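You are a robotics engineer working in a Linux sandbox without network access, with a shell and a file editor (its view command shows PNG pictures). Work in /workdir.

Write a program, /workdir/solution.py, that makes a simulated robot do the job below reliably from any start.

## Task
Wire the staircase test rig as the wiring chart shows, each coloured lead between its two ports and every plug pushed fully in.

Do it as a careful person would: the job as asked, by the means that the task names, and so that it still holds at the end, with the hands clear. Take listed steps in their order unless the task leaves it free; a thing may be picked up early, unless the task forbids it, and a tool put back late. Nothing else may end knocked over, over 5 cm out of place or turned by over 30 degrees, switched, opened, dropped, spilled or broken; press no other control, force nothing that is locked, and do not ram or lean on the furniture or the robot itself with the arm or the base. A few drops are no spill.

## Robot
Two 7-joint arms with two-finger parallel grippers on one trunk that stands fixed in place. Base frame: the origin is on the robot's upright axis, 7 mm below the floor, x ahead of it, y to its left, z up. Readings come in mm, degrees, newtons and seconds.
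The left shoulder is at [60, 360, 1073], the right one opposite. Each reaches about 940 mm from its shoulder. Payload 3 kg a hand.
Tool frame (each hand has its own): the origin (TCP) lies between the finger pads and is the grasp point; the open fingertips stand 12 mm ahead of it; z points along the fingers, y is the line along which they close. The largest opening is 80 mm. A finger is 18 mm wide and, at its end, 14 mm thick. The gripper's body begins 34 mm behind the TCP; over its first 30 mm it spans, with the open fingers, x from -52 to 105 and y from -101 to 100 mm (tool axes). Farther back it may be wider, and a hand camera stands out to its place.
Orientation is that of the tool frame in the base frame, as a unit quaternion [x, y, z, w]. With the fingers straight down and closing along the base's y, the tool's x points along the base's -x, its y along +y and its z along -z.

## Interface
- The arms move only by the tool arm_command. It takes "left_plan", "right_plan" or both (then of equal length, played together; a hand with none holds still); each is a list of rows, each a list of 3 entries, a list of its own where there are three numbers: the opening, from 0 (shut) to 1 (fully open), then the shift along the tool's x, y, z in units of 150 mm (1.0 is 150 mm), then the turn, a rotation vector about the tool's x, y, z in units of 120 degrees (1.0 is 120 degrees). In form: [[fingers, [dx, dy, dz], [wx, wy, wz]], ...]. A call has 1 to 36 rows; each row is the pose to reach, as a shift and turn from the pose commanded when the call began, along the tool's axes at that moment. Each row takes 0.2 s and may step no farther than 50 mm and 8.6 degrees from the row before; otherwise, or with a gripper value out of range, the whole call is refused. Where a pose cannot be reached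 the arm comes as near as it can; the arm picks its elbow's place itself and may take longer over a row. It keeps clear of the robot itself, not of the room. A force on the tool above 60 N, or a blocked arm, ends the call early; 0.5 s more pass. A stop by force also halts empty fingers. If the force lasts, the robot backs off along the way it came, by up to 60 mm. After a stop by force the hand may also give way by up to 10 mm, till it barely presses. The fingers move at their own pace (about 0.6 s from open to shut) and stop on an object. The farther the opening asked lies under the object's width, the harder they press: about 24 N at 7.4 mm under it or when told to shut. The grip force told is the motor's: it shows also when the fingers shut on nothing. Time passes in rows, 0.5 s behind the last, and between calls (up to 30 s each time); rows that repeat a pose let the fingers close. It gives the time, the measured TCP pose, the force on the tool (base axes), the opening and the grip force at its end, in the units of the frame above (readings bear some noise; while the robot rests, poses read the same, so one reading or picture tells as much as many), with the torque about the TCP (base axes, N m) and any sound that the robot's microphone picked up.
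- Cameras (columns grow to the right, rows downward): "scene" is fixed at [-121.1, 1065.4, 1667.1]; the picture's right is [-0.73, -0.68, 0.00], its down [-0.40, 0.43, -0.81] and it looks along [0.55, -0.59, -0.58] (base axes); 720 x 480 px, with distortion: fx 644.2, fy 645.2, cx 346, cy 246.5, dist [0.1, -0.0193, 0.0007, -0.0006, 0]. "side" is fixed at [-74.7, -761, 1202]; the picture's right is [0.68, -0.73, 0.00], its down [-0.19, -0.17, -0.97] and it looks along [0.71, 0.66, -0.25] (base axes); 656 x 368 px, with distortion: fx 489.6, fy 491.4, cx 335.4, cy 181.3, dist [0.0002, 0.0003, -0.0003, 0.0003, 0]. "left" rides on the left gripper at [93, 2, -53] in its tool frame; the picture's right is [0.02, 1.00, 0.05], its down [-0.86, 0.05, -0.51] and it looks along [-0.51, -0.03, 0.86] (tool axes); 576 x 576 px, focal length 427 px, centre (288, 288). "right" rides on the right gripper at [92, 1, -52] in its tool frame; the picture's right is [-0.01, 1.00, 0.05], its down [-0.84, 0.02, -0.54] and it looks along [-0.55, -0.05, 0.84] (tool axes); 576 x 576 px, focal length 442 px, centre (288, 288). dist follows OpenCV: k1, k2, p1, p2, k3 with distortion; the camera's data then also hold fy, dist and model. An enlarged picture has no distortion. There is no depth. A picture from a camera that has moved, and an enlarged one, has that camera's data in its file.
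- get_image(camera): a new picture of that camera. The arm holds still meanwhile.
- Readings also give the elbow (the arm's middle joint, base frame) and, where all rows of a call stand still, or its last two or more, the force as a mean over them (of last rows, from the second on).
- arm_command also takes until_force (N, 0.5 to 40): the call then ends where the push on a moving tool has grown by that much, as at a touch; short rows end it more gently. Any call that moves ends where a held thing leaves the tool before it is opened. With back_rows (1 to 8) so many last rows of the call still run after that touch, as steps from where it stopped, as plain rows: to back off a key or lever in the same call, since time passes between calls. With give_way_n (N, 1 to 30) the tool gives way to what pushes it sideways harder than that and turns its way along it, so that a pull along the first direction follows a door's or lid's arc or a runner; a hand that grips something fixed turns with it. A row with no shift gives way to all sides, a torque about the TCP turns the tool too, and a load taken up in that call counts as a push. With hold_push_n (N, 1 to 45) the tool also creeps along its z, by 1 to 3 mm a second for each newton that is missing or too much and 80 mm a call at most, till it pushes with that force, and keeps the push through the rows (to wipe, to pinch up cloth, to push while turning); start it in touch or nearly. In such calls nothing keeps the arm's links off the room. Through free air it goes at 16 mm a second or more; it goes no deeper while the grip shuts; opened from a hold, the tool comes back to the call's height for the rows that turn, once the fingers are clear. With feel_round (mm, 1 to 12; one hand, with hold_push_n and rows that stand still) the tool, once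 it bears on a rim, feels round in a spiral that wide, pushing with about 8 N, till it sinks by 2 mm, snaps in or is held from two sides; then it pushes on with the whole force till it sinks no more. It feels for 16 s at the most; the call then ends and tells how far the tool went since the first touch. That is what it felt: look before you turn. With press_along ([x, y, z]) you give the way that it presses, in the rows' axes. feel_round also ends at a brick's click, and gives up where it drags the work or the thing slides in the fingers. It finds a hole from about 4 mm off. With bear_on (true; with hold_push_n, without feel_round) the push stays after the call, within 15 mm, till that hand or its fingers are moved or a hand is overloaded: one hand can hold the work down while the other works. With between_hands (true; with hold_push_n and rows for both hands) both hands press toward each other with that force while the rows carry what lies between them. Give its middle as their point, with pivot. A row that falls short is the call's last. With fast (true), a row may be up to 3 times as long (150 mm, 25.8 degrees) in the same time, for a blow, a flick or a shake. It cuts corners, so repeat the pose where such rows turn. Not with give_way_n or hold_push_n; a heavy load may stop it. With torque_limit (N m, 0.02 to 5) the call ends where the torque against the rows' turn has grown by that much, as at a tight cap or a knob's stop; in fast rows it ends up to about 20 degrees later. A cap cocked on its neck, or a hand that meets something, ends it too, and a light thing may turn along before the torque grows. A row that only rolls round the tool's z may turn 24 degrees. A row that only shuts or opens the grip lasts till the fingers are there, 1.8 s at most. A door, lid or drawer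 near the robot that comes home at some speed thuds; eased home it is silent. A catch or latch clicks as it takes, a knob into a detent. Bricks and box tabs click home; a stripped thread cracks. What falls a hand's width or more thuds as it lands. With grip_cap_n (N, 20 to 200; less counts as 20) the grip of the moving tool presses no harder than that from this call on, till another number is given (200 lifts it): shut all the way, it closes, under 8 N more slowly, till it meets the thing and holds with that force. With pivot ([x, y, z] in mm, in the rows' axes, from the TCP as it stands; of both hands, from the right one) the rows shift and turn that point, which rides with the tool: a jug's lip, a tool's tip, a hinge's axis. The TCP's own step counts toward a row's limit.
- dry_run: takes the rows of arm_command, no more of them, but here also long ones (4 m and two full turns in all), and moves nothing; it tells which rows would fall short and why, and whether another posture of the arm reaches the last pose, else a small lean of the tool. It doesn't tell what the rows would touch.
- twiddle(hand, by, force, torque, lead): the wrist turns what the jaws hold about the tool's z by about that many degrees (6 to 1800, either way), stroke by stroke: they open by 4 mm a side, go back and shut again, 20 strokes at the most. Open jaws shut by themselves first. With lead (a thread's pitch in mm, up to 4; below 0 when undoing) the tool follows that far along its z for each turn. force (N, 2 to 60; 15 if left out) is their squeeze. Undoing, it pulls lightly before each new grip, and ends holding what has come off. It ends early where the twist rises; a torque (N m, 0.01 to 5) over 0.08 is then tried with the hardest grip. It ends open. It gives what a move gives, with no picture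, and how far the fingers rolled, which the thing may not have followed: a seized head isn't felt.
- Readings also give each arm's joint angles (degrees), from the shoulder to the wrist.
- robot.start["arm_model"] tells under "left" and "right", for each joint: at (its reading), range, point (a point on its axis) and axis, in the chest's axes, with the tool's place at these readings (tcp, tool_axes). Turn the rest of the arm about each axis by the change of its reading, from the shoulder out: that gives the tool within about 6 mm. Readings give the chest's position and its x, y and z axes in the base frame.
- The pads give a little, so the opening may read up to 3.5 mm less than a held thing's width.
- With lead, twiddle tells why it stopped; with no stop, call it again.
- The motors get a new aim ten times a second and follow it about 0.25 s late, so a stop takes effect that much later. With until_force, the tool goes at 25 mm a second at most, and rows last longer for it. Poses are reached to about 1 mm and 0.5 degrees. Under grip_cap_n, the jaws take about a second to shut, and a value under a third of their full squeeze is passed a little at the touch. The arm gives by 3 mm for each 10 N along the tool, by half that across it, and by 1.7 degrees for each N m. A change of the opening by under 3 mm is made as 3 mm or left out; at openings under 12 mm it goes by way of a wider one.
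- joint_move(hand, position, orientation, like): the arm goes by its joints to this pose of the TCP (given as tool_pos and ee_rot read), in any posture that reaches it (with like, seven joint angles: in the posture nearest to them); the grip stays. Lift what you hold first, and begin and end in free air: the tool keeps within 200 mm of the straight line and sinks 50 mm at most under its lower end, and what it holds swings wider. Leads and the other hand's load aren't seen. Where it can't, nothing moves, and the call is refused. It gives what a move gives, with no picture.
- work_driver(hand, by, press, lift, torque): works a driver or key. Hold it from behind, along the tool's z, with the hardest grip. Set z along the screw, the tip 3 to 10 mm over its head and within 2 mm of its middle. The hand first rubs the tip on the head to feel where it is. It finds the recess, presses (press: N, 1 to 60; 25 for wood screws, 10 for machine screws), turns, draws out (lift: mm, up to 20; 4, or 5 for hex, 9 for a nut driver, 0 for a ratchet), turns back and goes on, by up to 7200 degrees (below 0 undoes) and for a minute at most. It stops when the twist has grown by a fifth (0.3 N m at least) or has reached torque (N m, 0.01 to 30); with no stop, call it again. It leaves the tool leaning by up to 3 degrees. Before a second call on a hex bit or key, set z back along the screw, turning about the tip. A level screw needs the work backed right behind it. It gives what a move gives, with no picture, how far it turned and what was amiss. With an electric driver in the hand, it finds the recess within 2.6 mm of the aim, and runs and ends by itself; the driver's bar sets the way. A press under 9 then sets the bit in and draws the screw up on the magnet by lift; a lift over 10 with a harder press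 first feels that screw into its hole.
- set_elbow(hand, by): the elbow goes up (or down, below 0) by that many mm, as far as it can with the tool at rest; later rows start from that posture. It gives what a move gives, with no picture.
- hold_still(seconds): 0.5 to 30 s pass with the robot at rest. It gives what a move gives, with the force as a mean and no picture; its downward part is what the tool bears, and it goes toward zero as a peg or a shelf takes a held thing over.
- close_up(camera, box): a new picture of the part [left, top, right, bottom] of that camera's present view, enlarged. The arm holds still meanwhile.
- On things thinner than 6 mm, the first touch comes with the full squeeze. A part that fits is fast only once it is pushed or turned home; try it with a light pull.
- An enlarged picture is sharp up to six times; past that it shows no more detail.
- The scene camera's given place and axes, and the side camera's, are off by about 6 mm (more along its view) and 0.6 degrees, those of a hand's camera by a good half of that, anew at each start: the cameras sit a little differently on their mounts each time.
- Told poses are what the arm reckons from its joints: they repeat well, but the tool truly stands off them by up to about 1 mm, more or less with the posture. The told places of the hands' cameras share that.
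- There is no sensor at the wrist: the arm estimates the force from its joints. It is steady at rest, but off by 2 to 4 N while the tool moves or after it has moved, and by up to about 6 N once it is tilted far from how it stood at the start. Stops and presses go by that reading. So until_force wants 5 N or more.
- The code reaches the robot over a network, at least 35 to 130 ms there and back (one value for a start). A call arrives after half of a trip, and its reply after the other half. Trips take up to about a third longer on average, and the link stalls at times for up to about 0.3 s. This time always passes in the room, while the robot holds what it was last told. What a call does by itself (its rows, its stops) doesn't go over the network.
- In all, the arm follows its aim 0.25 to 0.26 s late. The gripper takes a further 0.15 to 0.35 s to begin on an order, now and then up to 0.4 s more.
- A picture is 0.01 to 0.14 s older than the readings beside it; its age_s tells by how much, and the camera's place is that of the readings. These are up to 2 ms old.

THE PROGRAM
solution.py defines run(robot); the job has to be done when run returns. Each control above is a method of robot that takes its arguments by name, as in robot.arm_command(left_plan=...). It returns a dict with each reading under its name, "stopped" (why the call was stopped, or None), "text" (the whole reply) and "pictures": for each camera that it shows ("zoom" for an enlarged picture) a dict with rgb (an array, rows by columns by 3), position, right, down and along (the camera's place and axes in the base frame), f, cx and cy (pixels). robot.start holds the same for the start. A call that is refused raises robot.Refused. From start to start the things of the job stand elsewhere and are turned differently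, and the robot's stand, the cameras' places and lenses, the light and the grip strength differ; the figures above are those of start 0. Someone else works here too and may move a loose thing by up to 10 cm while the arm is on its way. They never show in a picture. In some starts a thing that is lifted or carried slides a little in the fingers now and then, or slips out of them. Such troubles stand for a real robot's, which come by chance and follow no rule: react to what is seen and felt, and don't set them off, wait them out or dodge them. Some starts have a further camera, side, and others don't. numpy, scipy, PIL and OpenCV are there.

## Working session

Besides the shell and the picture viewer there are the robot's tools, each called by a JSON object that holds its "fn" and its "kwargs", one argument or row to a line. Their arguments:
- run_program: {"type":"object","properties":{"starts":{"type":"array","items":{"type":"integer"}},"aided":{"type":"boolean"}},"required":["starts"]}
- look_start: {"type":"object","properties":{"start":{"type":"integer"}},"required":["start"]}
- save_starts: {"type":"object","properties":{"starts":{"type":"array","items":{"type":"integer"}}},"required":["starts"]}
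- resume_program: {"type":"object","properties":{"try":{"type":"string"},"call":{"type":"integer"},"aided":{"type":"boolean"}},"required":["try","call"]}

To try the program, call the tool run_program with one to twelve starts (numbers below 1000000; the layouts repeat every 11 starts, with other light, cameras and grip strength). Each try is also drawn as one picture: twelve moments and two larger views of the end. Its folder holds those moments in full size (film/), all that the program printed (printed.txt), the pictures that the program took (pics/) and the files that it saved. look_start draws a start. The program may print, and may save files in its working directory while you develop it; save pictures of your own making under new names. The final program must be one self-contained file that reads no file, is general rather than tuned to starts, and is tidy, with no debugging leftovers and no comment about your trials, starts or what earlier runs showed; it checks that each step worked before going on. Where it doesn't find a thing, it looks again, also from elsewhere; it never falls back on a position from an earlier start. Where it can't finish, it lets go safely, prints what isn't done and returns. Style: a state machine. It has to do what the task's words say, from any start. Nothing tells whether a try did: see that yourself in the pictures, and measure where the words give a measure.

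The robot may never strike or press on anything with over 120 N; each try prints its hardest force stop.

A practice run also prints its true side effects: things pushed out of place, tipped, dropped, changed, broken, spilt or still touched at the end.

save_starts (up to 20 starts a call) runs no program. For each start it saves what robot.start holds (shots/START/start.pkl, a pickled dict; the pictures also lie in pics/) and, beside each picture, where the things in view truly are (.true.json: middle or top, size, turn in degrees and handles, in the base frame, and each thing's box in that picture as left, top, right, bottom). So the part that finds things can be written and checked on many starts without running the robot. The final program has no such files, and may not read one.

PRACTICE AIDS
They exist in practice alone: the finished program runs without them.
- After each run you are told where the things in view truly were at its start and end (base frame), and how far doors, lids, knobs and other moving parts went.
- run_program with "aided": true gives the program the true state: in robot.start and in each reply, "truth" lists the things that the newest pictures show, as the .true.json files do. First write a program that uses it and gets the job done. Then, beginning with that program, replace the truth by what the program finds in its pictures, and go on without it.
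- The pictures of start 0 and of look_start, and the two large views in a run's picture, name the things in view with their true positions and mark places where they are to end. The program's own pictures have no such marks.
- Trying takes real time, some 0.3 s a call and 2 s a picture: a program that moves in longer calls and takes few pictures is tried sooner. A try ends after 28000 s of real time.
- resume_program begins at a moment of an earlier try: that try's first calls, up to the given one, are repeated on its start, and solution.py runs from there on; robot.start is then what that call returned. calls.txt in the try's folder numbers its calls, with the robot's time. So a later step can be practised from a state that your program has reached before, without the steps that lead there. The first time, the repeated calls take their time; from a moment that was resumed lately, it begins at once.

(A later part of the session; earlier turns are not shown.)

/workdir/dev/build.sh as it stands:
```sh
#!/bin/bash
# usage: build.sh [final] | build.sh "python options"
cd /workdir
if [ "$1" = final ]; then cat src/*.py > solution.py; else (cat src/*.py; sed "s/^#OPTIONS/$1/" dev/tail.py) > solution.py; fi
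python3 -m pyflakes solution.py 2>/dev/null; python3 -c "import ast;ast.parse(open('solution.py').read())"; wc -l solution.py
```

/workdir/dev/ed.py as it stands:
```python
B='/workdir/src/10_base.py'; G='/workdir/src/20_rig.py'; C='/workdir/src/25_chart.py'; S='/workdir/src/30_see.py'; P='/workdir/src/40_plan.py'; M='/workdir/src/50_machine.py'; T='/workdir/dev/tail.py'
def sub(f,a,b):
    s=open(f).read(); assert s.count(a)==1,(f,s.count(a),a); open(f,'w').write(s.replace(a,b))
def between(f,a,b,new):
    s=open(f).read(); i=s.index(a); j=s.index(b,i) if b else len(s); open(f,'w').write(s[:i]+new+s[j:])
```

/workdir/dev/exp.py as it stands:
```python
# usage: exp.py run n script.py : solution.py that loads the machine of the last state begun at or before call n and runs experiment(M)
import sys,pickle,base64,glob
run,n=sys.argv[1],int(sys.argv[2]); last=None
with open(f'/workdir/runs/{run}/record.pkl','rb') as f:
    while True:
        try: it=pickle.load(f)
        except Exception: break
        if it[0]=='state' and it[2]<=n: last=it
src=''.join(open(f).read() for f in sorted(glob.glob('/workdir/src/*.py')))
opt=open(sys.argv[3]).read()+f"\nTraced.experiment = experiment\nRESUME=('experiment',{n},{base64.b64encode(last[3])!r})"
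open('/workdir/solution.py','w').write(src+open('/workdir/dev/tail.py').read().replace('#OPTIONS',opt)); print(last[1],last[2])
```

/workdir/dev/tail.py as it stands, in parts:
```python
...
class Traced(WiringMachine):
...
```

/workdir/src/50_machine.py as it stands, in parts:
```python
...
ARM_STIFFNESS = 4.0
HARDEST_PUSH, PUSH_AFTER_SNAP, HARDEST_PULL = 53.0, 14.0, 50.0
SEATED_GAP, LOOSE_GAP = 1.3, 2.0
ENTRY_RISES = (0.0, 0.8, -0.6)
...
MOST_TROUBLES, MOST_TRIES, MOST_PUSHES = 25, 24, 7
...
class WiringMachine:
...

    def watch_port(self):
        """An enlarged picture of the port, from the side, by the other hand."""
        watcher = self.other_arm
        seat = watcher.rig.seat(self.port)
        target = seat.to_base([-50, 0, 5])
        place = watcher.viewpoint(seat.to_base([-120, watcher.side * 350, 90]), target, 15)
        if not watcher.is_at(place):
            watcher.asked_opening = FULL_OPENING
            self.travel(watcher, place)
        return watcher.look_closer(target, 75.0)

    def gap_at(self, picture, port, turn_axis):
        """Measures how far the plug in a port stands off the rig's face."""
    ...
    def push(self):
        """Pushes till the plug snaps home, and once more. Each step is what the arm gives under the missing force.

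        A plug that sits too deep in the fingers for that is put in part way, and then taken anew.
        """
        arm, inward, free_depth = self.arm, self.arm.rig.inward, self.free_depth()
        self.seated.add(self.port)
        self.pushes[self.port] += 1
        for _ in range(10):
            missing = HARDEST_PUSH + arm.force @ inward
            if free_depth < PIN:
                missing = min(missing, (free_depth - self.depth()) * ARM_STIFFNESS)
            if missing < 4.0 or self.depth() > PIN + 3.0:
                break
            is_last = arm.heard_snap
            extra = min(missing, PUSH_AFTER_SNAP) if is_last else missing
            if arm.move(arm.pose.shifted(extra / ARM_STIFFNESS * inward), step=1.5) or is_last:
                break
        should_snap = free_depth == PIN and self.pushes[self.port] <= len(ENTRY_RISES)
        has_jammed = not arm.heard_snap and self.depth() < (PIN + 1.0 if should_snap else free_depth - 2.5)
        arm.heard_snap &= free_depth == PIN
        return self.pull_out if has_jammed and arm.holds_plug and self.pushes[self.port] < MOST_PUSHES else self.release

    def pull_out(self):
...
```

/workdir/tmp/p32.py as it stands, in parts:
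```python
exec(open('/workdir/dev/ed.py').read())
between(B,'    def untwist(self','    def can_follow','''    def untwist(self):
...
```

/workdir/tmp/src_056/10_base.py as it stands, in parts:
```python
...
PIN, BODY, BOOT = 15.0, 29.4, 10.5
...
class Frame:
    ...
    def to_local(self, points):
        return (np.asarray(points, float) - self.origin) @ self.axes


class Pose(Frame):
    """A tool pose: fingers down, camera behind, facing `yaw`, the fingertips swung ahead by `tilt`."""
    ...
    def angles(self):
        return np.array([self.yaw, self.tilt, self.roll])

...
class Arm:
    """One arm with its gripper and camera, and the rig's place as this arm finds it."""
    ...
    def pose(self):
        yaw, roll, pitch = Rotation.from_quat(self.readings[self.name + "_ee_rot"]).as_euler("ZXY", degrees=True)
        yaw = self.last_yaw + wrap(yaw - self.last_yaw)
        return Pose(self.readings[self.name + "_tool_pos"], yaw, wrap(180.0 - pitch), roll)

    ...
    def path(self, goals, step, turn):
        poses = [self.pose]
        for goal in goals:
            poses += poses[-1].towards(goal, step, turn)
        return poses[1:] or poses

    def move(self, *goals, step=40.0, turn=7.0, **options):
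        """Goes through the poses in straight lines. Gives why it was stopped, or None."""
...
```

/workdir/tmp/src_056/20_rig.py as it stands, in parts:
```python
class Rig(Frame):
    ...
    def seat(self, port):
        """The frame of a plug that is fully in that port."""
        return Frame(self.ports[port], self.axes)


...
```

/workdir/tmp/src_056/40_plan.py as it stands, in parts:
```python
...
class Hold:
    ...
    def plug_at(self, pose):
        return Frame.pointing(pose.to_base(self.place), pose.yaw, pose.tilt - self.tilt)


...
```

```bash
cd /workdir && python3 - <<'E'
exec(open('dev/ed.py').read())
between_a='''        should_snap = free_depth == PIN and self.pushes[self.port] <= len(ENTRY_RISES)
        has_jammed = not arm.heard_snap and self.depth() < (PIN + 1.0 if should_snap else free_depth - 2.5)
        arm.heard_snap &= free_depth == PIN
        return self.pull_out if has_jammed and arm.holds_plug and self.pushes[self.port] < MOST_PUSHES else self.release
'''
sub(M,between_a,'''        if free_depth == PIN:
            return self.work_in if self.is_stuck_before(PIN + 1.0) else self.release
        has_jammed, arm.heard_snap = self.is_stuck_before(free_depth - 2.5), False
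        return self.pull_out if has_jammed else self.release

    def work_in(self):
        """Keeps pushing on a plug that binds in its port, and rolls it to and fro about its pin."""
        arm, inward = self.arm, self.arm.rig.inward
        for _ in range(5):
            depth, is_last = self.depth(), arm.heard_snap
            for roll in (10.0, -10.0, 0.0):
                here, pin = arm.pose, self.hold.plug_at(arm.pose).origin
                place = pin + Rotation.from_rotvec((roll - here.roll) * inward, degrees=True).apply(here.origin - pin)
                ahead = min((ROLLING_PUSH + arm.force @ inward) / ARM_STIFFNESS, PIN + 3.0 - self.depth())
                arm.move(Pose(place + ahead * inward, here.yaw, here.tilt, roll), step=1.5, turn=3.0, torque_limit=0.7)
            if is_last or self.depth() < depth + 0.5:
                break
        return self.pull_out if self.is_stuck_before(PIN - 2.5) else self.release
''')
sub(M,"HARDEST_PUSH, PUSH_AFTER_SNAP, HARDEST_PULL = 53.0, 14.0, 50.0","HARDEST_PUSH, ROLLING_PUSH, PUSH_AFTER_SNAP, HARDEST_PULL = 53.0, 42.0, 14.0, 50.0")
sub(M,'''    def watch_port(self):
''','''    def is_stuck_before(self, depth):
        """Whether the held plug has stopped short without a snap, and may be tried again."""
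        may_retry = self.arm.holds_plug and self.pushes[self.port] < MOST_PUSHES
        return may_retry and not self.arm.heard_snap and self.depth() < depth

    def watch_port(self):
''')
E
dev/build.sh final; python3 dev/lint.py
cat > tmp/e8.py <<'E'
DEV_CLOCK=2600
_call=Arm.call
def experiment(M):
    def call(a,control,**kw):
        r=_call(a,control,**kw)
        if control=='arm_command' and a is M.arm:
            print('   ',a.name[0],a.rig.seat(M.port).to_local(a.pose.origin).round(1).tolist(),a.pose.angles.round(1),'F',(a.rig.axes.T@a.force).round(1),'T',np.round(r[a.name+'_wrist_torque'],2),'op',a.opening,'heard',r.get('heard'),'|',str(r['stopped'])[:100])
        return r
    Arm.call=call
    print(M.port, M.depth(), M.arm.force, M.arm.opening, M.arm.readings['stopped'])
    return M.push
def survey(M):
    p=M.watch_port(); p.centre+=M.sight_offset; M.gap_at(p,M.port,M.rig.leftward)
    return None
Traced.survey=survey
E
python3 dev/exp.py 058_start300001 360 tmp/e8.py; grep -n -B3 -A4 pull_out runs/056_start119/printed.txt; ls -d runs/*start61*; grep -l pull_out runs/*/printed.txt
```

```text
1720 solution.py
unused []
undefined ['trouble']
long []
push 360
16-[73 146s] aim 
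17-[78 152s] insert port 1 tilt 19.2 place [-15.5   0.   14.8] free 15.0
18-[93 172s] push depth 3.3 off [-1.1 -2.1]
19:[96 177s] pull_out 
20-[101 184s] aim 
21-[105 188s] aim 
22-[109 191s] insert port 1 tilt 12.2 place [-16.4  -0.   13.3] free 15.0
23-[112 198s] push depth 7.4 off [-1.3  0.1]
runs/024_start61
runs/025_start61
runs/026_start61
runs/027_start61
runs/027_start61/printed.txt
runs/056_start119/printed.txt
runs/059_start300001/printed.txt
runs/061_start300001/printed.txt
```

{"fn": "resume_program", "kwargs": {
  "try": "057_start300001",
  "call": 360
}}

```text
start 300001: the program ran to its end; ended at 782 s after 12 calls; force stops 0; side effects: none; picture: runs/063_start300001/film.png
truly, at the start (base frame, mm): brown test lead middle [819.0, 203.0, 738.0]; brown plug middle [927.0, 181.0, 741.0], turned -113.0 degrees; brown plug middle [913.0, 140.0, 741.0], turned -113.0 degrees; black test lead middle [810.0, 396.0, 738.0]; black plug middle [921.0, 393.0, 741.0], turned -103.0 degrees; black plug middle [912.0, 351.0, 741.0], turned -103.0 degrees; yellow test lead middle [788.0, 239.0, 739.0]; yellow plug middle [880.0, 295.0, 741.0], turned -75.0 degrees; yellow plug middle [901.0, 253.0, 741.0], turned -72.0 degrees; red test lead middle [687.0, -384.0, 738.0]; red plug middle [797.0, -371.0, 741.0], turned -95.0 degrees; red plug middle [793.0, -415.0, 741.0], turned -95.0 degrees; blue test lead middle [757.0, -567.0, 738.0]; blue plug middle [850.0, -506.0, 741.0], turned -68.0 degrees; blue plug middle [866.0, -546.0, 741.0], turned -68.0 degrees; left test rig rocker middle [804.0, 56.0, 813.0], turned to -6.0 degrees (shut -6.0, open 6.0)
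truly, at the end (base frame, mm): brown test lead middle [642.0, -5.0, 749.0]; brown plug middle [746.0, -34.0, 764.0], turned -89.0 degrees; brown plug middle [745.0, 17.0, 763.0], turned -89.0 degrees; black test lead middle [661.0, -14.0, 762.0]; black plug middle [747.0, -124.0, 763.0], turned -89.0 degrees; black plug middle [744.0, 93.0, 764.0], turned -89.0 degrees; yellow test lead middle [663.0, -53.0, 756.0]; yellow plug middle [748.0, -161.0, 764.0], turned -89.0 degrees; yellow plug middle [745.0, 55.0, 763.0], turned -89.0 degrees; red test lead middle [636.0, -321.0, 743.0]; red plug middle [749.0, -251.0, 763.0], turned -89.0 degrees; red plug middle [716.0, -434.0, 741.0], turned -120.0 degrees; blue test lead middle [757.0, -567.0, 738.0]; blue plug middle [850.0, -506.0, 741.0], turned -68.0 degrees; blue plug middle [866.0, -546.0, 741.0], turned -68.0 degrees; right test rig rocker middle [807.0, -161.0, 813.0], turned to -6.0 degrees (shut -6.0, open 6.0)
truly, parts that move: left test rig rocker turns from -6 (shut) to 6 (open) degrees: -6 at the start, -6 to -6 on the way, -6 at the end; right test rig rocker turns from -6 (shut) to 6 (open) degrees: -6 at the start, -6 to -6 on the way, -6 at the end
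```

```bash
cd /workdir && cut -c1-220 $(ls -d runs/06*_start300001 | tail -1)/printed.txt
```

```text
[360 766s] experiment 
8 5.901859357447784 [-7.  -3.  -2.3] 11.2 None
[360 766s] push depth 5.9 off [-0.4 -1. ]
    r [-26.4, -0.5, 8.3] [ 1.  17.  -0.2] F [-34.2  -5.5   5.8] T [ 0.07  0.16 -0.07] op 11.2 heard None | None
    r [-24.3, -0.3, 8.6] [ 0.8 16.4 -0. ] F [-44.6  -5.6  11.2] T [ 0.02  0.67 -0.21] op 11.2 heard None | None
    r [-23.7, -0.3, 8.4] [ 0.8 16.3 -0. ] F [-46.1  -5.8  11.1] T [ 0.01  0.64 -0.22] op 11.2 heard None | None
    r [-21.1, -0.0, 8.6] [ 0.8 16.3 -0. ] F [-42.1  -5.4  10.6] T [ 0.05  0.65 -0.2 ] op 11.2 heard snap | None
    r [-21.0, -0.0, 8.7] [ 0.9 16.1 -0. ] F [-52.4  -5.   12.9] T [ 0.04  0.63 -0.17] op 11.2 heard None | None
[365 772s] release 
    r [-21.1, -0.0, 8.5] [ 0.9 16.4 -0. ] F [-11.1  -3.2   1.9] T [ 0.02  0.93 -0.11] op 11.2 heard None | None
    r [-21.1, -0.1, 8.5] [ 0.9 16.6  0.1] F [-2.8 -1.8  0.1] T [ 0.05  1.02 -0.14] op 11.2 heard None | None
    r [-20.1, -0.3, 8.5] [ 0.9 18.4 -0. ] F [ 0.3 -1.6 -0.8] T [ 0.13 -0.02 -0.07] op 22.2 heard None | None
    r [-20.4, 0.3, 29.1] [ 0.9 18.4 -0. ] F [ 0.3 -1.2 -1.8] T [ 0.06 -0.13 -0.12] op 22.2 heard None | None
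    r [-20.4, 0.3, 29.1] [ 0.9 18.4 -0. ] F [ 0.4 -1.2 -1.9] T [ 0.05 -0.13 -0.14] op 79.8 heard None | None
    r [-20.1, 0.5, 100.4] [ 1.  18.4 -0.1] F [-1.3 -1.4 -1.3] T [ 0.04 -0.19 -0.1 ] op 79.8 heard None | None
[371 782s] check_seat 
[371 782s] survey 
   gap 8 0.2
real 18
                                                                                                                                                                                                                            
```

```bash
cd /workdir && sed 's/    return M.push/    M.seated.add(M.port); M.pushes[M.port]=1\n    return M.work_in/' tmp/e8.py > tmp/e9.py && python3 dev/exp.py 058_start300001 360 tmp/e9.py
```

```text
push 360
```

{"fn": "resume_program", "kwargs": {
  "try": "057_start300001",
  "call": 363
}}

```text
start 300001: the program ran to its end; ended at 789 s after 13 calls; force stops 0; side effects: none; picture: runs/064_start300001/film.png
truly, at the start (base frame, mm): brown test lead middle [819.0, 203.0, 738.0]; brown plug middle [927.0, 181.0, 741.0], turned -113.0 degrees; brown plug middle [913.0, 140.0, 741.0], turned -113.0 degrees; black test lead middle [810.0, 396.0, 738.0]; black plug middle [921.0, 393.0, 741.0], turned -103.0 degrees; black plug middle [912.0, 351.0, 741.0], turned -103.0 degrees; yellow test lead middle [788.0, 239.0, 739.0]; yellow plug middle [880.0, 295.0, 741.0], turned -75.0 degrees; yellow plug middle [901.0, 253.0, 741.0], turned -72.0 degrees; red test lead middle [687.0, -384.0, 738.0]; red plug middle [797.0, -371.0, 741.0], turned -95.0 degrees; red plug middle [793.0, -415.0, 741.0], turned -95.0 degrees; blue test lead middle [757.0, -567.0, 738.0]; blue plug middle [850.0, -506.0, 741.0], turned -68.0 degrees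; blue plug middle [866.0, -546.0, 741.0], turned -68.0 degrees; left test rig rocker middle [804.0, 56.0, 813.0], turned to -6.0 degrees (shut -6.0, open 6.0)
truly, at the end (base frame, mm): brown test lead middle [642.0, -5.0, 749.0]; brown plug middle [746.0, -34.0, 764.0], turned -89.0 degrees; brown plug middle [745.0, 17.0, 763.0], turned -89.0 degrees; black test lead middle [661.0, -14.0, 762.0]; black plug middle [747.0, -124.0, 763.0], turned -89.0 degrees; black plug middle [744.0, 93.0, 764.0], turned -89.0 degrees; yellow test lead middle [663.0, -53.0, 756.0]; yellow plug middle [748.0, -161.0, 764.0], turned -89.0 degrees; yellow plug middle [745.0, 55.0, 763.0], turned -89.0 degrees; red test lead middle [636.0, -320.0, 743.0]; red plug middle [749.0, -251.0, 763.0], turned -89.0 degrees; red plug middle [716.0, -434.0, 741.0], turned -120.0 degrees; blue test lead middle [757.0, -567.0, 738.0]; blue plug middle [850.0, -506.0, 741.0], turned -68.0 degrees; blue plug middle [866.0, -546.0, 741.0], turned -68.0 degrees; right test rig rocker middle [807.0, -161.0, 813.0], turned to -6.0 degrees (shut -6.0, open 6.0)
truly, parts that move: left test rig rocker turns from -6 (shut) to 6 (open) degrees: -6 at the start, -6 to -6 on the way, -6 at the end; right test rig rocker turns from -6 (shut) to 6 (open) degrees: -6 at the start, -6 to -6 on the way, -6 at the end
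```

```bash
cd /workdir && cut -c1-220 $(ls -d runs/06*_start300001 | tail -1)/printed.txt; python3 dev/exp.py 056_start119 93 tmp/e8.py
```

```text
[360 770s] experiment 
8 10.202783753180121 [-47.2  -6.4  10.3] 11.2 None
[360 770s] work_in 
    r [-22.8, -2.0, 8.7] [ 1.3 16.3 10.1] F [-37.4  -4.5   9. ] T [-0.13  0.72  0.21] op 11.2 heard None | None
    r [-21.1, 1.4, 8.6] [  0.5  16.1 -10.2] F [-39.   -4.7   8.2] T [0.15 0.53 0.04] op 11.2 heard snap | None
    r [-21.0, -0.5, 9.0] [ 0.9 16.2 -0.1] F [-39.4  -5.2   8.9] T [0.07 0.48 0.06] op 11.2 heard None | None
    r [-21.2, -1.8, 8.5] [ 1.2 16.3 10. ] F [-41.9  -3.9   8.7] T [-0.08  0.62 -0.02] op 11.2 heard None | None
    r [-21.0, 1.4, 8.7] [ 0.7 16.2 -9.7] F [-42.5  -4.2   9.8] T [ 0.11  0.6  -0.17] op 11.2 heard None | None
    r [-20.9, -0.2, 8.8] [ 1.  16.3 -0.6] F [-41.4  -4.2   8.9] T [-0.11  0.61 -0.04] op 11.2 heard None | None
[366 780s] release 
    r [-21.0, -0.2, 8.7] [ 0.9 16.6 -0.4] F [-8.4 -1.6  0.1] T [-0.04  0.85 -0.04] op 11.2 heard None | None
    r [-21.0, -0.2, 8.6] [ 0.9 16.7 -0.4] F [-3.3 -0.8 -2.2] T [-0.04  0.92 -0.04] op 11.2 heard None | None
    r [-20.7, 0.7, 8.7] [ 0.9 18.1 -0.1] F [-1.3 -0.3 -2.2] T [ 0.01 -0.21 -0.11] op 22.2 heard None | None
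    r [-20.3, 0.3, 28.7] [ 0.9 18.1 -0.1] F [-0.2  0.5 -1.6] T [-0.05 -0.02 -0.17] op 22.2 heard None | None
    r [-20.2, 0.5, 28.9] [ 0.9 18.1 -0.1] F [ 0.2  0.5 -1.7] T [-0.03  0.   -0.16] op 79.8 heard None | None
    r [-20.5, -0.1, 101.2] [ 0.9 18.1 -0.1] F [ 0.8 -1.1 -1.3] T [ 0.11  0.02 -0.2 ] op 79.8 heard None | None
[372 789s] check_seat 
[372 789s] survey 
   gap 8 0.2
real 25
                                                                                                                                                                                                                            
push 93
```

{"fn": "resume_program", "kwargs": {
  "try": "056_start119",
  "call": 93
}}

```text
start 119: the program ran to its end; ended at 198 s after 16 calls; force stops 0; side effects: none; picture: runs/065_start119/film.png
truly, at the start (base frame, mm): brown test lead middle [819.0, 203.0, 738.0]; brown plug middle [927.0, 181.0, 741.0], turned -113.0 degrees; brown plug middle [913.0, 140.0, 741.0], turned -113.0 degrees; black test lead middle [810.0, 396.0, 738.0]; black plug middle [921.0, 393.0, 741.0], turned -103.0 degrees; black plug middle [912.0, 351.0, 741.0], turned -103.0 degrees; yellow test lead middle [788.0, 239.0, 739.0]; yellow plug middle [880.0, 296.0, 741.0], turned -75.0 degrees; yellow plug middle [901.0, 253.0, 741.0], turned -71.0 degrees; red test lead middle [687.0, -384.0, 738.0]; red plug middle [797.0, -371.0, 741.0], turned -95.0 degrees; red plug middle [793.0, -415.0, 741.0], turned -95.0 degrees; blue test lead middle [757.0, -567.0, 738.0]; blue plug middle [850.0, -506.0, 741.0], turned -68.0 degrees; blue plug middle [866.0, -546.0, 741.0], turned -68.0 degrees; right test rig rocker middle [807.0, -161.0,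 813.0], turned to -6.0 degrees (shut -6.0, open 6.0)
truly, at the end (base frame, mm): brown test lead middle [819.0, 202.0, 738.0]; brown plug middle [927.0, 181.0, 741.0], turned -113.0 degrees; brown plug middle [913.0, 140.0, 741.0], turned -113.0 degrees; black test lead middle [810.0, 396.0, 738.0]; black plug middle [921.0, 393.0, 741.0], turned -103.0 degrees; black plug middle [912.0, 351.0, 741.0], turned -103.0 degrees; yellow test lead middle [652.0, 156.0, 743.0]; yellow plug middle [725.0, 301.0, 741.0], turned -39.0 degrees; yellow plug middle [744.0, 55.0, 763.0], turned -89.0 degrees; red test lead middle [687.0, -384.0, 738.0]; red plug middle [797.0, -371.0, 741.0], turned -95.0 degrees; red plug middle [793.0, -415.0, 741.0], turned -95.0 degrees; blue test lead middle [757.0, -567.0, 738.0]; blue plug middle [850.0, -506.0, 741.0], turned -68.0 degrees; blue plug middle [866.0, -546.0, 741.0], turned -68.0 degrees; left test rig rocker middle [804.0, 56.0, 813.0], turned to -6.0 degrees (shut -6.0, open 6.0)
truly, parts that move: right test rig rocker turns from -6 (shut) to 6 (open) degrees: -6 at the start, -6 to -6 on the way, -6 at the end; left test rig rocker turns from -6 (shut) to 6 (open) degrees: -6 at the start, -6 to -6 on the way, -6 at the end
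```

```bash
cd /workdir && cut -c1-220 $(ls -d runs/06*_start119 | tail -1)/printed.txt; ls runs/02[4-7]_start61; head -12 runs/027_start61/printed.txt | cut -c1-200
```

```text
[93 172s] experiment 
1 3.370439168464421 [-1.1 -6.5  0.5] 11.6 stopped in row 12 (left hand): the force on the tool changed by as much as was asked; the commanded pose now lies on the row's line, as far along as the tool got
[93 172s] push depth 3.4 off [-1.2 -2. ]
    l [-28.7, -1.6, 7.1] [ 0.9 18.4 -0. ] F [-33.9  -0.9   9.2] T [ 0.12 -0.02  0.04] op 11.6 heard None | None
    l [-28.0, -1.8, 7.6] [ 0.9 17.9  0.1] F [-45.    1.3  12.5] T [0.12 0.09 0.09] op 11.6 heard None | None
    l [-27.5, -1.9, 7.6] [ 0.9 17.8  0.1] F [-50.5   1.9  13.2] T [0.16 0.21 0.09] op 11.6 heard None | None
[96 177s] work_in 
    l [-19.6, -3.0, 8.0] [ 1.2 18.4  9.8] F [-20.9   0.4   6.5] T [-0.11  0.15 -0.12] op 11.6 heard snap | None
    l [-19.6, -0.4, 8.0] [ 1.  18.3 -9.6] F [-27.1  -0.1   8.4] T [0.11 0.34 0.03] op 11.6 heard None | None
    l [-19.3, -2.0, 8.5] [ 1.  17.8 -0.5] F [-38.9   2.5   9.9] T [-0.02  0.27  0.04] op 11.6 heard None | None
    l [-19.4, -3.4, 8.7] [ 1.4 17.7 10.2] F [-41.9   5.4  12.8] T [-0.04  0.39  0.01] op 11.6 heard None | None
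    l [-19.3, -0.4, 8.2] [ 0.8 17.8 -9.8] F [-39.5   0.6  12. ] T [0.29 0.19 0.05] op 11.6 heard None | None
    l [-19.2, -1.7, 8.6] [ 0.9 17.7 -0.4] F [-41.9   3.8  11.8] T [0.12 0.61 0.09] op 11.6 heard None | None
[102 187s] release 
    l [-19.4, -1.6, 8.2] [ 0.9 18.5 -0.6] F [-10.1  -3.4   3.4] T [0.14 0.49 0.  ] op 11.6 heard None | None
    l [-19.4, -1.6, 8.2] [ 0.8 18.5 -0.6] F [-1.6 -5.4  1.4] T [0.13 0.53 0.  ] op 11.6 heard None | None
    l [-18.5, 0.8, 7.1] [ 0.9 19.  -0.3] F [-0.1 -2.1  2.8] T [ 0.03 -0.11  0.16] op 22.4 heard None | None
    l [-18.8, 0.9, 29.0] [ 0.9 19.  -0.3] F [-1.5 -2.3  0.4] T [ 0.06 -0.19 -0.09] op 22.4 heard None | None
    l [-18.6, 0.9, 29.0] [ 0.9 19.  -0.3] F [-1.5 -2.2  0.5] T [ 0.01 -0.24 -0.11] op 79.7 heard None | None
    l [-19.1, 0.2, 101.5] [ 0.9 19.  -0.3] F [-0.  -1.7 -0.7] T [0.09 0.02 0.01] op 79.7 heard None | None
[108 198s] check_seat 
[108 198s] survey 
   gap 1 0.6
real 37
                                                                                                                                                                                                                            
runs/024_start61:
calls.txt
film
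film.png
pics
printed.txt
record.pkl
solution.py

runs/025_start61:
calls.txt
film
film.png
printed.txt
record.pkl
solution.py

runs/026_start61:
a0.png
a1.png
a2.png
a3.png
calls.txt
film
film.png
pics
printed.txt
record.pkl
solution.py

runs/027_start61:
calls.txt
film
film.png
pics
printed.txt
record.pkl
solution.py
[260 532s] push depth 3.8 off [ 0.3 -1.1]
[263 537s] pull_out 
[269 546s] aim 
[273 549s] insert port 6 tilt 14.9 place [-16.5  -0.   13.9]
[276 555s] push depth 3.7 off [0.2 0.1]
[278 560s] release 
[284 569s] check_seat 
[284 569s] survey 
[289 577s] choose 
[289 577s] approach red cord right [-123. -169.] [53.  0.] op 18 -> [-225. -390.] 120
DEV STOP
real 71
```

```bash
cd /workdir && python3 dev/exp.py 024_start61 260 tmp/e8.py
```

```text
push 260
```

{"fn": "resume_program", "kwargs": {
  "try": "024_start61",
  "call": 260
}}

```text
start 61: the program ran to its end; ended at 571 s after 24 calls; force stops 3, the hardest at 67 N; side effects: none; picture: runs/066_start61/film.png
truly, at the start (base frame, mm): brown test lead middle [647.0, 179.0, 734.0]; brown plug middle [729.0, 254.0, 737.0], turned -59.0 degrees; brown plug middle [752.0, 217.0, 737.0], turned -59.0 degrees; black test lead middle [624.0, 445.0, 734.0]; black plug middle [734.0, 456.0, 737.0], turned -96.0 degrees; black plug middle [729.0, 412.0, 737.0], turned -96.0 degrees; yellow test lead middle [762.0, 284.0, 734.0]; yellow plug middle [856.0, 320.0, 737.0], turned -64.0 degrees; yellow plug middle [875.0, 280.0, 737.0], turned -64.0 degrees; red test lead middle [663.0, -282.0, 734.0]; red plug middle [762.0, -331.0, 737.0], turned -128.0 degrees; red plug middle [735.0, -366.0, 737.0], turned -128.0 degrees; blue test lead middle [779.0, -437.0, 734.0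]; blue plug middle [887.0, -460.0, 737.0], turned -113.0 degrees; blue plug middle [870.0, -501.0, 737.0], turned -113.0 degrees; left test rig rocker middle [774.0, 79.0, 807.0], turned to -6.0 degrees (shut -6.0, open 6.0)
truly, at the end (base frame, mm): brown test lead middle [618.0, -6.0, 755.0]; brown plug middle [716.0, -8.0, 759.0], turned -90.0 degrees; brown plug middle [716.0, 42.0, 759.0], turned -90.0 degrees; black test lead middle [645.0, 10.0, 751.0]; black plug middle [716.0, -95.0, 759.0], turned -90.0 degrees; black plug middle [716.0, 116.0, 759.0], turned -90.0 degrees; yellow test lead middle [630.0, -25.0, 762.0]; yellow plug middle [716.0, -133.0, 759.0], turned -88.0 degrees; yellow plug middle [716.0, 79.0, 759.0], turned -89.0 degrees; red test lead middle [663.0, -282.0, 734.0]; red plug middle [762.0, -331.0, 737.0], turned -128.0 degrees; red plug middle [735.0, -366.0, 737.0], turned -128.0 degrees; blue test lead middle [779.0, -437.0, 734.0]; blue plug middle [887.0, -460.0, 737.0], turned -113.0 degrees; blue plug middle [870.0, -501.0, 737.0], turned -113.0 degrees; right test rig rocker middle [774.0, -133.0, 807.0], turned to -6.0 degrees (shut -6.0, open 6.0)
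truly, parts that move: left test rig rocker turns from -6 (shut) to 6 (open) degrees: -6 at the start, -6 to -6 on the way, -6 at the end; right test rig rocker turns from -6 (shut) to 6 (open) degrees: -6 at the start, -6 to -6 on the way, -6 at the end
```

```bash
cd /workdir && cut -c1-220 $(ls -d runs/06*_start61 | tail -1)/printed.txt
```

```text
[260 532s] experiment 
6 3.8128954519730107 [-1.5  0.5 -1.8] 10.9 stopped in row 11 (left hand): the force on the tool changed by as much as was asked; the commanded pose now lies on the row's line, as far along as the tool got
[260 532s] push depth 3.8 off [ 0.3 -1.1]
    l [-27.3, -0.0, 7.1] [ 0.6 17.2  0.3] F [-30.6  11.6   3. ] T [0.2  0.17 0.47] op 10.9 heard None | None
    l [-26.5, -0.1, 7.2] [ 0.7 16.8  0.5] F [-44.7  15.4   7.6] T [0.18 0.34 0.5 ] op 10.9 heard None | None
    l [-26.0, -0.2, 7.3] [ 0.8 16.6  0.6] F [-50.1  17.6   8.3] T [0.12 0.31 0.53] op 10.9 heard None | None
[263 537s] work_in 
    l [-24.7, -1.6, 7.3] [ 1.  16.5  9.9] F [-46.2  19.2   9.9] T [0.02 0.26 0.78] op 10.9 heard None | None
    l [-24.0, 1.5, 7.6] [  0.   16.6 -10.1] F [-32.4  11.5   6.8] T [0.08 0.04 0.23] op 10.9 heard None | None
    l [-23.9, -0.2, 7.8] [ 0.4 16.7  0.2] F [-41.3  13.3   8.2] T [0.01 0.15 0.45] op 10.9 heard None | None
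    l [-23.5, -1.5, 7.5] [ 0.9 16.6 10.1] F [-48.9  21.4   9.7] T [0.24 0.25 0.52] op 10.9 heard None | None
    l [-23.0, 1.6, 7.6] [ -0.1  16.9 -10.1] F [-31.9  10.    6.2] T [0.29 0.03 0.47] op 10.9 heard None | None
    l [-22.5, 0.1, 8.0] [ 0.3 16.6 -0.2] F [-38.4  13.8   7.1] T [0.08 0.18 0.46] op 10.9 heard None | None
    l [-21.9, -1.7, 7.9] [ 1.1 16.   9.5] F [-8.9  6.7  0.9] T [-0.13 -0.07  0.16] op 10.9 heard None | stopped in row 4 (left hand): the force on the tool passed its limit at 60 N (the readings are from 
    l [-21.6, 1.3, 8.3] [ 0.8 15.8 -9.8] F [-19.7   8.    5. ] T [ 0.28 -0.01  0.19] op 10.9 heard None | None
    l [-21.5, -0.4, 8.4] [ 1.3 15.4  0.1] F [-33.4  14.3   9. ] T [0.22 0.13 0.33] op 10.9 heard None | None
    l [-20.4, -2.0, 8.6] [ 1.7 15.1  8.2] F [-11.7   9.    2.7] T [ 0.02 -0.31  0.19] op 10.9 heard snap | stopped in row 4 (left hand): the force on the tool passed its limit at 65 N (the readings are from 
    l [-20.3, 1.0, 8.8] [ 1.7 14.8 -9.8] F [-12.6   3.8   1.9] T [ 0.29 -0.06 -0.03] op 10.9 heard None | None
    l [-20.1, -0.6, 8.8] [ 1.7 14.5  0.1] F [-23.8  11.3   6.3] T [ 0.3  -0.03  0.15] op 10.9 heard None | None
    l [-19.6, -1.6, 8.6] [ 2.  13.8  6.6] F [-11.    8.1   2.5] T [ 0.11 -0.09  0.19] op 10.9 heard None | stopped in row 4 (left hand): the force on the tool passed its limit at 67 N (the readings are from 
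    l [-19.8, 1.1, 8.5] [ 1.8 13.8 -9.7] F [-12.2   4.4   2.4] T [ 0.12 -0.11  0.01] op 10.9 heard None | None
    l [-19.5, -0.4, 8.7] [ 1.9 13.7 -0.3] F [-25.5  11.3   6.4] T [ 0.09 -0.04  0.09] op 10.9 heard None | None
[278 562s] release 
    l [-19.6, -0.4, 8.6] [ 1.9 14.  -0.6] F [-1.8  2.5  1.2] T [0.06 0.01 0.01] op 10.9 heard None | None
    l [-20.2, -1.3, 7.7] [ 1.9 14.  -0.6] F [-0.4 -0.3 -0.2] T [0.14 0.06 0.26] op 21.9 heard None | None
    l [-20.3, -1.0, 29.4] [ 1.9 14.  -0.5] F [ 0.   0.6 -0.8] T [0.01 0.1  0.18] op 21.9 heard None | None
    l [-20.3, -1.0, 29.4] [ 1.9 14.  -0.6] F [ 0.1  0.7 -0.4] T [0.   0.11 0.15] op 80.1 heard None | None
    l [-20.3, -0.9, 101.6] [ 1.9 14.  -0.6] F [-1.2  0.  -0.7] T [ 0.2  -0.15  0.12] op 80.1 heard None | None
[283 570s] check_seat 
[283 570s] survey 
   gap 6 0.2
real 79
                                                                                                                                                                                                                            
```

```bash
cd /workdir && python3 - <<'E'
exec(open('dev/ed.py').read())
sub(M,'''        if free_depth == PIN:
            return self.work_in if self.is_stuck_before(PIN + 1.0) else self.release
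        has_jammed, arm.heard_snap = self.is_stuck_before(free_depth - 2.5), False
        return self.pull_out if has_jammed else self.release
''','''        if self.is_stuck_before(min(free_depth - 2.5, PIN - 5.0)):
            return self.pull_out
        if free_depth == PIN and self.is_stuck_before(PIN + 1.0):
            return self.work_in
        arm.heard_snap &= free_depth == PIN
        return self.release
''')
sub(M,"53.0, 42.0, 14.0, 50.0","53.0, 38.0, 14.0, 50.0")
sub(M,"Keeps pushing on a plug that binds in its port, and rolls it to and fro about its pin.","Keeps pushing on a plug that binds just short of home, and rolls it to and fro about its pin.")
E
dev/build.sh final; python3 dev/lint.py; diff -r tmp/src_056 src; python3 dev/exp.py 058_start300001 360 tmp/e9.py
```

```text
1722 solution.py
unused []
undefined ['trouble']
long []
diff -r tmp/src_056/50_machine.py src/50_machine.py
4c4
< HARDEST_PUSH, PUSH_AFTER_SNAP, HARDEST_PULL = 53.0, 14.0, 50.0
---
> HARDEST_PUSH, ROLLING_PUSH, PUSH_AFTER_SNAP, HARDEST_PULL = 53.0, 38.0, 14.0, 50.0
185a186,190
>     def is_stuck_before(self, depth):
>         """Whether the held plug has stopped short without a snap, and may be tried again."""
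>         may_retry = self.arm.holds_plug and self.pushes[self.port] < MOST_PUSHES
>         return may_retry and not self.arm.heard_snap and self.depth() < depth
> 
495c500,503
<         has_jammed = not arm.heard_snap and self.depth() < free_depth - 2.5
---
>         if self.is_stuck_before(min(free_depth - 2.5, PIN - 5.0)):
>             return self.pull_out
>         if free_depth == PIN and self.is_stuck_before(PIN + 1.0):
>             return self.work_in
497c505,519
<         return self.pull_out if has_jammed and arm.holds_plug and self.pushes[self.port] < MOST_PUSHES else self.release
---
>         return self.release
> 
>     def work_in(self):
>         """Keeps pushing on a plug that binds just short of home, and rolls it to and fro about its pin."""
>         arm, inward = self.arm, self.arm.rig.inward
>         for _ in range(5):
>             depth, is_last = self.depth(), arm.heard_snap
>             for roll in (10.0, -10.0, 0.0):
>                 here, pin = arm.pose, self.hold.plug_at(arm.pose).origin
>                 place = pin + Rotation.from_rotvec((roll - here.roll) * inward, degrees=True).apply(here.origin - pin)
>                 ahead = min((ROLLING_PUSH + arm.force @ inward) / ARM_STIFFNESS, PIN + 3.0 - self.depth())
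>                 arm.move(Pose(place + ahead * inward, here.yaw, here.tilt, roll), step=1.5, turn=3.0, torque_limit=0.7)
>             if is_last or self.depth() < depth + 0.5:
>                 break
>         return self.pull_out if self.is_stuck_before(PIN - 2.5) else self.release
push 360
```

{"fn": "resume_program", "kwargs": {
  "try": "057_start300001",
  "call": 363
}}

```text
start 300001: the program ran to its end; ended at 790 s after 13 calls; force stops 0; side effects: none; picture: runs/067_start300001/film.png
truly, at the start (base frame, mm): brown test lead middle [819.0, 203.0, 738.0]; brown plug middle [927.0, 181.0, 741.0], turned -113.0 degrees; brown plug middle [913.0, 140.0, 741.0], turned -113.0 degrees; black test lead middle [810.0, 396.0, 738.0]; black plug middle [921.0, 393.0, 741.0], turned -103.0 degrees; black plug middle [912.0, 351.0, 741.0], turned -103.0 degrees; yellow test lead middle [788.0, 239.0, 739.0]; yellow plug middle [880.0, 295.0, 741.0], turned -75.0 degrees; yellow plug middle [901.0, 253.0, 741.0], turned -72.0 degrees; red test lead middle [687.0, -384.0, 738.0]; red plug middle [797.0, -371.0, 741.0], turned -95.0 degrees; red plug middle [793.0, -415.0, 741.0], turned -95.0 degrees; blue test lead middle [757.0, -567.0, 738.0]; blue plug middle [850.0, -506.0, 741.0], turned -68.0 degrees; blue plug middle [866.0, -546.0, 741.0], turned -68.0 degrees; left test rig rocker middle [804.0, 56.0, 813.0], turned to -6.0 degrees (shut -6.0, open 6.0)
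truly, at the end (base frame, mm): brown test lead middle [642.0, -5.0, 749.0]; brown plug middle [746.0, -34.0, 764.0], turned -89.0 degrees; brown plug middle [745.0, 17.0, 763.0], turned -89.0 degrees; black test lead middle [661.0, -14.0, 762.0]; black plug middle [747.0, -124.0, 763.0], turned -89.0 degrees; black plug middle [744.0, 93.0, 764.0], turned -89.0 degrees; yellow test lead middle [663.0, -53.0, 756.0]; yellow plug middle [748.0, -161.0, 764.0], turned -89.0 degrees; yellow plug middle [745.0, 55.0, 763.0], turned -89.0 degrees; red test lead middle [636.0, -320.0, 743.0]; red plug middle [749.0, -251.0, 763.0], turned -89.0 degrees; red plug middle [716.0, -434.0, 741.0], turned -120.0 degrees; blue test lead middle [757.0, -567.0, 738.0]; blue plug middle [850.0, -506.0, 741.0], turned -68.0 degrees; blue plug middle [866.0, -546.0, 741.0], turned -68.0 degrees; right test rig rocker middle [807.0, -161.0, 813.0], turned to -6.0 degrees (shut -6.0, open 6.0)
truly, parts that move: left test rig rocker turns from -6 (shut) to 6 (open) degrees: -6 at the start, -6 to -6 on the way, -6 at the end; right test rig rocker turns from -6 (shut) to 6 (open) degrees: -6 at the start, -6 to -6 on the way, -6 at the end
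```

```bash
cd /workdir && cut -c1-180 $(ls -d runs/06*_start300001 | tail -1)/printed.txt | grep -v "op 79\|op 22"; python3 dev/exp.py 058_start300001 360 tmp/e8.py
```

```text
[360 770s] experiment 
8 10.202783753180121 [-47.2  -6.4  10.3] 11.2 None
[360 770s] work_in 
    r [-23.0, -2.0, 8.7] [ 1.3 16.4 10.1] F [-30.5  -3.2   5.4] T [-0.04  0.39  0.01] op 11.2 heard None | None
    r [-21.1, 1.4, 8.6] [  0.5  16.3 -10.2] F [-37.2  -6.    7.6] T [ 0.14  0.5  -0.12] op 11.2 heard snap | None
    r [-21.1, -0.5, 9.0] [ 0.9 16.3 -0.2] F [-36.6  -6.7   8.5] T [0.03 0.53 0.09] op 11.2 heard None | None
    r [-21.2, -1.8, 8.5] [ 1.1 16.4 10. ] F [-38.7  -4.5   7.8] T [-0.07  0.62  0.02] op 11.2 heard None | None
    r [-21.0, 1.5, 8.7] [ 0.7 16.2 -9.7] F [-38.7  -3.5   8.8] T [-0.02  0.49 -0.02] op 11.2 heard None | None
    r [-20.9, -0.3, 8.8] [ 0.9 16.3 -0.2] F [-36.6  -4.3   8.1] T [-0.08  0.63 -0.1 ] op 11.2 heard None | None
[366 780s] release 
    r [-21.0, -0.3, 8.7] [ 0.9 16.6 -0.1] F [-7.3 -1.6 -0.2] T [-0.01  0.87 -0.08] op 11.2 heard None | None
    r [-21.0, -0.3, 8.6] [ 0.9 16.7 -0. ] F [-3.2 -1.  -1.8] T [ 0.02  0.86 -0.07] op 11.2 heard None | None
[372 789s] check_seat 
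[372 789s] survey 
   gap 8 0.4
real 22
                                                                                                                                                                                    
push 360
```

{"fn": "resume_program", "kwargs": {
  "try": "057_start300001",
  "call": 363
}}

```text
start 300001: the program ran to its end; ended at 790 s after 14 calls; force stops 0; side effects: none; picture: runs/068_start300001/film.png
truly, at the start (base frame, mm): brown test lead middle [819.0, 203.0, 738.0]; brown plug middle [927.0, 181.0, 741.0], turned -113.0 degrees; brown plug middle [913.0, 140.0, 741.0], turned -113.0 degrees; black test lead middle [810.0, 396.0, 738.0]; black plug middle [921.0, 393.0, 741.0], turned -103.0 degrees; black plug middle [912.0, 351.0, 741.0], turned -103.0 degrees; yellow test lead middle [788.0, 239.0, 739.0]; yellow plug middle [880.0, 295.0, 741.0], turned -75.0 degrees; yellow plug middle [901.0, 253.0, 741.0], turned -72.0 degrees; red test lead middle [687.0, -384.0, 738.0]; red plug middle [797.0, -371.0, 741.0], turned -95.0 degrees; red plug middle [793.0, -415.0, 741.0], turned -95.0 degrees; blue test lead middle [757.0, -567.0, 738.0]; blue plug middle [850.0, -506.0, 741.0], turned -68.0 degrees; blue plug middle [866.0, -546.0, 741.0], turned -68.0 degrees; left test rig rocker middle [804.0, 56.0, 813.0], turned to -6.0 degrees (shut -6.0, open 6.0)
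truly, at the end (base frame, mm): brown test lead middle [642.0, -5.0, 749.0]; brown plug middle [746.0, -34.0, 764.0], turned -89.0 degrees; brown plug middle [745.0, 17.0, 763.0], turned -89.0 degrees; black test lead middle [661.0, -14.0, 762.0]; black plug middle [747.0, -124.0, 763.0], turned -89.0 degrees; black plug middle [744.0, 93.0, 764.0], turned -89.0 degrees; yellow test lead middle [663.0, -53.0, 756.0]; yellow plug middle [748.0, -161.0, 764.0], turned -89.0 degrees; yellow plug middle [745.0, 55.0, 763.0], turned -89.0 degrees; red test lead middle [636.0, -320.0, 743.0]; red plug middle [749.0, -251.0, 763.0], turned -89.0 degrees; red plug middle [716.0, -434.0, 741.0], turned -120.0 degrees; blue test lead middle [757.0, -567.0, 738.0]; blue plug middle [850.0, -506.0, 741.0], turned -68.0 degrees; blue plug middle [866.0, -546.0, 741.0], turned -68.0 degrees; right test rig rocker middle [807.0, -161.0, 813.0], turned to -6.0 degrees (shut -6.0, open 6.0)
truly, parts that move: left test rig rocker turns from -6 (shut) to 6 (open) degrees: -6 at the start, -6 to -6 on the way, -6 at the end; right test rig rocker turns from -6 (shut) to 6 (open) degrees: -6 at the start, -6 to -6 on the way, -6 at the end
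```

```bash
cd /workdir && cut -c1-180 $(ls -d runs/06*_start300001 | tail -1)/printed.txt | grep -v "op 79\|op 22"
```

```text
[360 770s] experiment 
8 10.202783753180121 [-47.2  -6.4  10.3] 11.2 None
[360 770s] push depth 10.2 off [-0.4 -0.3]
    r [-23.3, -0.2, 8.8] [ 0.7 16.2  0. ] F [-50.6  -5.9  13. ] T [ 0.05  0.41 -0.17] op 11.2 heard None | None
[361 771s] work_in 
    r [-21.3, -1.7, 8.5] [ 1.1 16.5  9.8] F [-33.9  -4.3   8. ] T [-0.03  0.6   0.  ] op 11.2 heard snap | None
    r [-21.1, 1.1, 8.8] [ 0.6 16.2 -9.6] F [-35.9  -6.4   7.2] T [ 0.23  0.73 -0.25] op 11.2 heard None | None
    r [-21.2, -0.1, 8.7] [ 1.  16.2 -0.6] F [-35.6  -5.9   8.1] T [-0.14  0.62 -0.05] op 11.2 heard None | None
    r [-20.9, -1.8, 8.6] [ 1.2 16.4 10.1] F [-38.5  -4.5   7.8] T [-0.07  0.66 -0.04] op 11.2 heard None | None
    r [-21.0, 1.3, 8.6] [ 0.7 16.3 -9.5] F [-40.7  -5.1   8.6] T [ 0.13  0.5  -0.2 ] op 11.2 heard None | None
    r [-21.1, -0.1, 8.7] [ 0.9 16.3 -0.7] F [-36.5  -4.7  10.1] T [-0.03  0.66 -0.01] op 11.2 heard None | None
[367 780s] release 
    r [-21.2, -0.1, 8.6] [ 1.  16.6 -0.5] F [-6.9 -1.5  2.2] T [0.04 0.83 0.  ] op 11.2 heard None | None
    r [-21.2, -0.1, 8.6] [ 1.  16.6 -0.5] F [-2.7 -1.2  1.1] T [0.04 0.88 0.02] op 11.2 heard None | None
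[373 790s] check_seat 
[373 790s] survey 
   gap 8 0.2
real 25
                                                                                                                                                                                    
```

```bash
cd /workdir && dev/build.sh final && python3 - <<'E'
import cv2,numpy as np,glob,os
fs=sorted(glob.glob('runs/057_start300005/pics/*_zoom.png')); print([os.path.basename(f)[:3] for f in fs])
ims=[]
for f in fs[1::2]:
    im=cv2.resize(cv2.imread(f),(300,300),interpolation=cv2.INTER_AREA); cv2.putText(im,os.path.basename(f)[:3],(3,14),0,0.5,(0,255,255),1); ims.append(im)
while len(ims)%5: ims.append(ims[0]*0)
cv2.imwrite('tmp/m.png',np.vstack([np.hstack(ims[i:i+5]) for i in range(0,len(ims),5)]))
E
```

```text
1722 solution.py
['071', '073', '136', '138', '193', '195', '226', '228', '279', '281', '333', '335', '420', '422', '499', '501', '506', '508', '536', '538', '540', '542', '571', '573', '603', '605']
```

View /workdir/tmp/m.png

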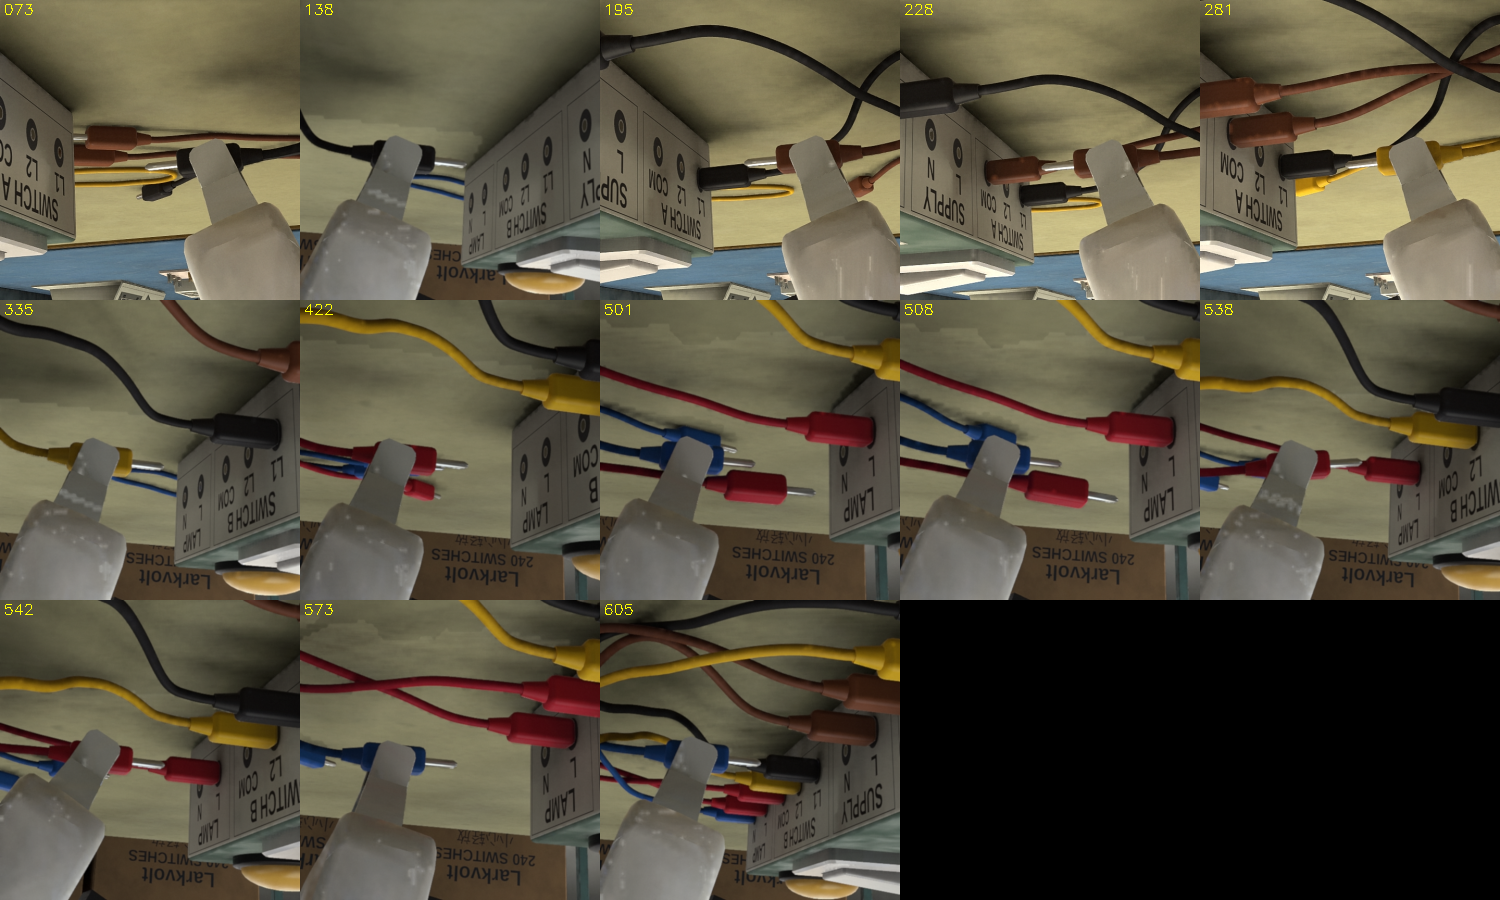

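```bash
cd /workdir && dev/build.sh final && python3 dev/lint.py && cp -r src tmp/src_069 && grep -c "DEV_" solution.py; md5sum solution.py
```

```text
1722 solution.py
unused []
undefined ['trouble']
long []
0
5d42236263f1d7e6b188e11340f27ab4  solution.py
```

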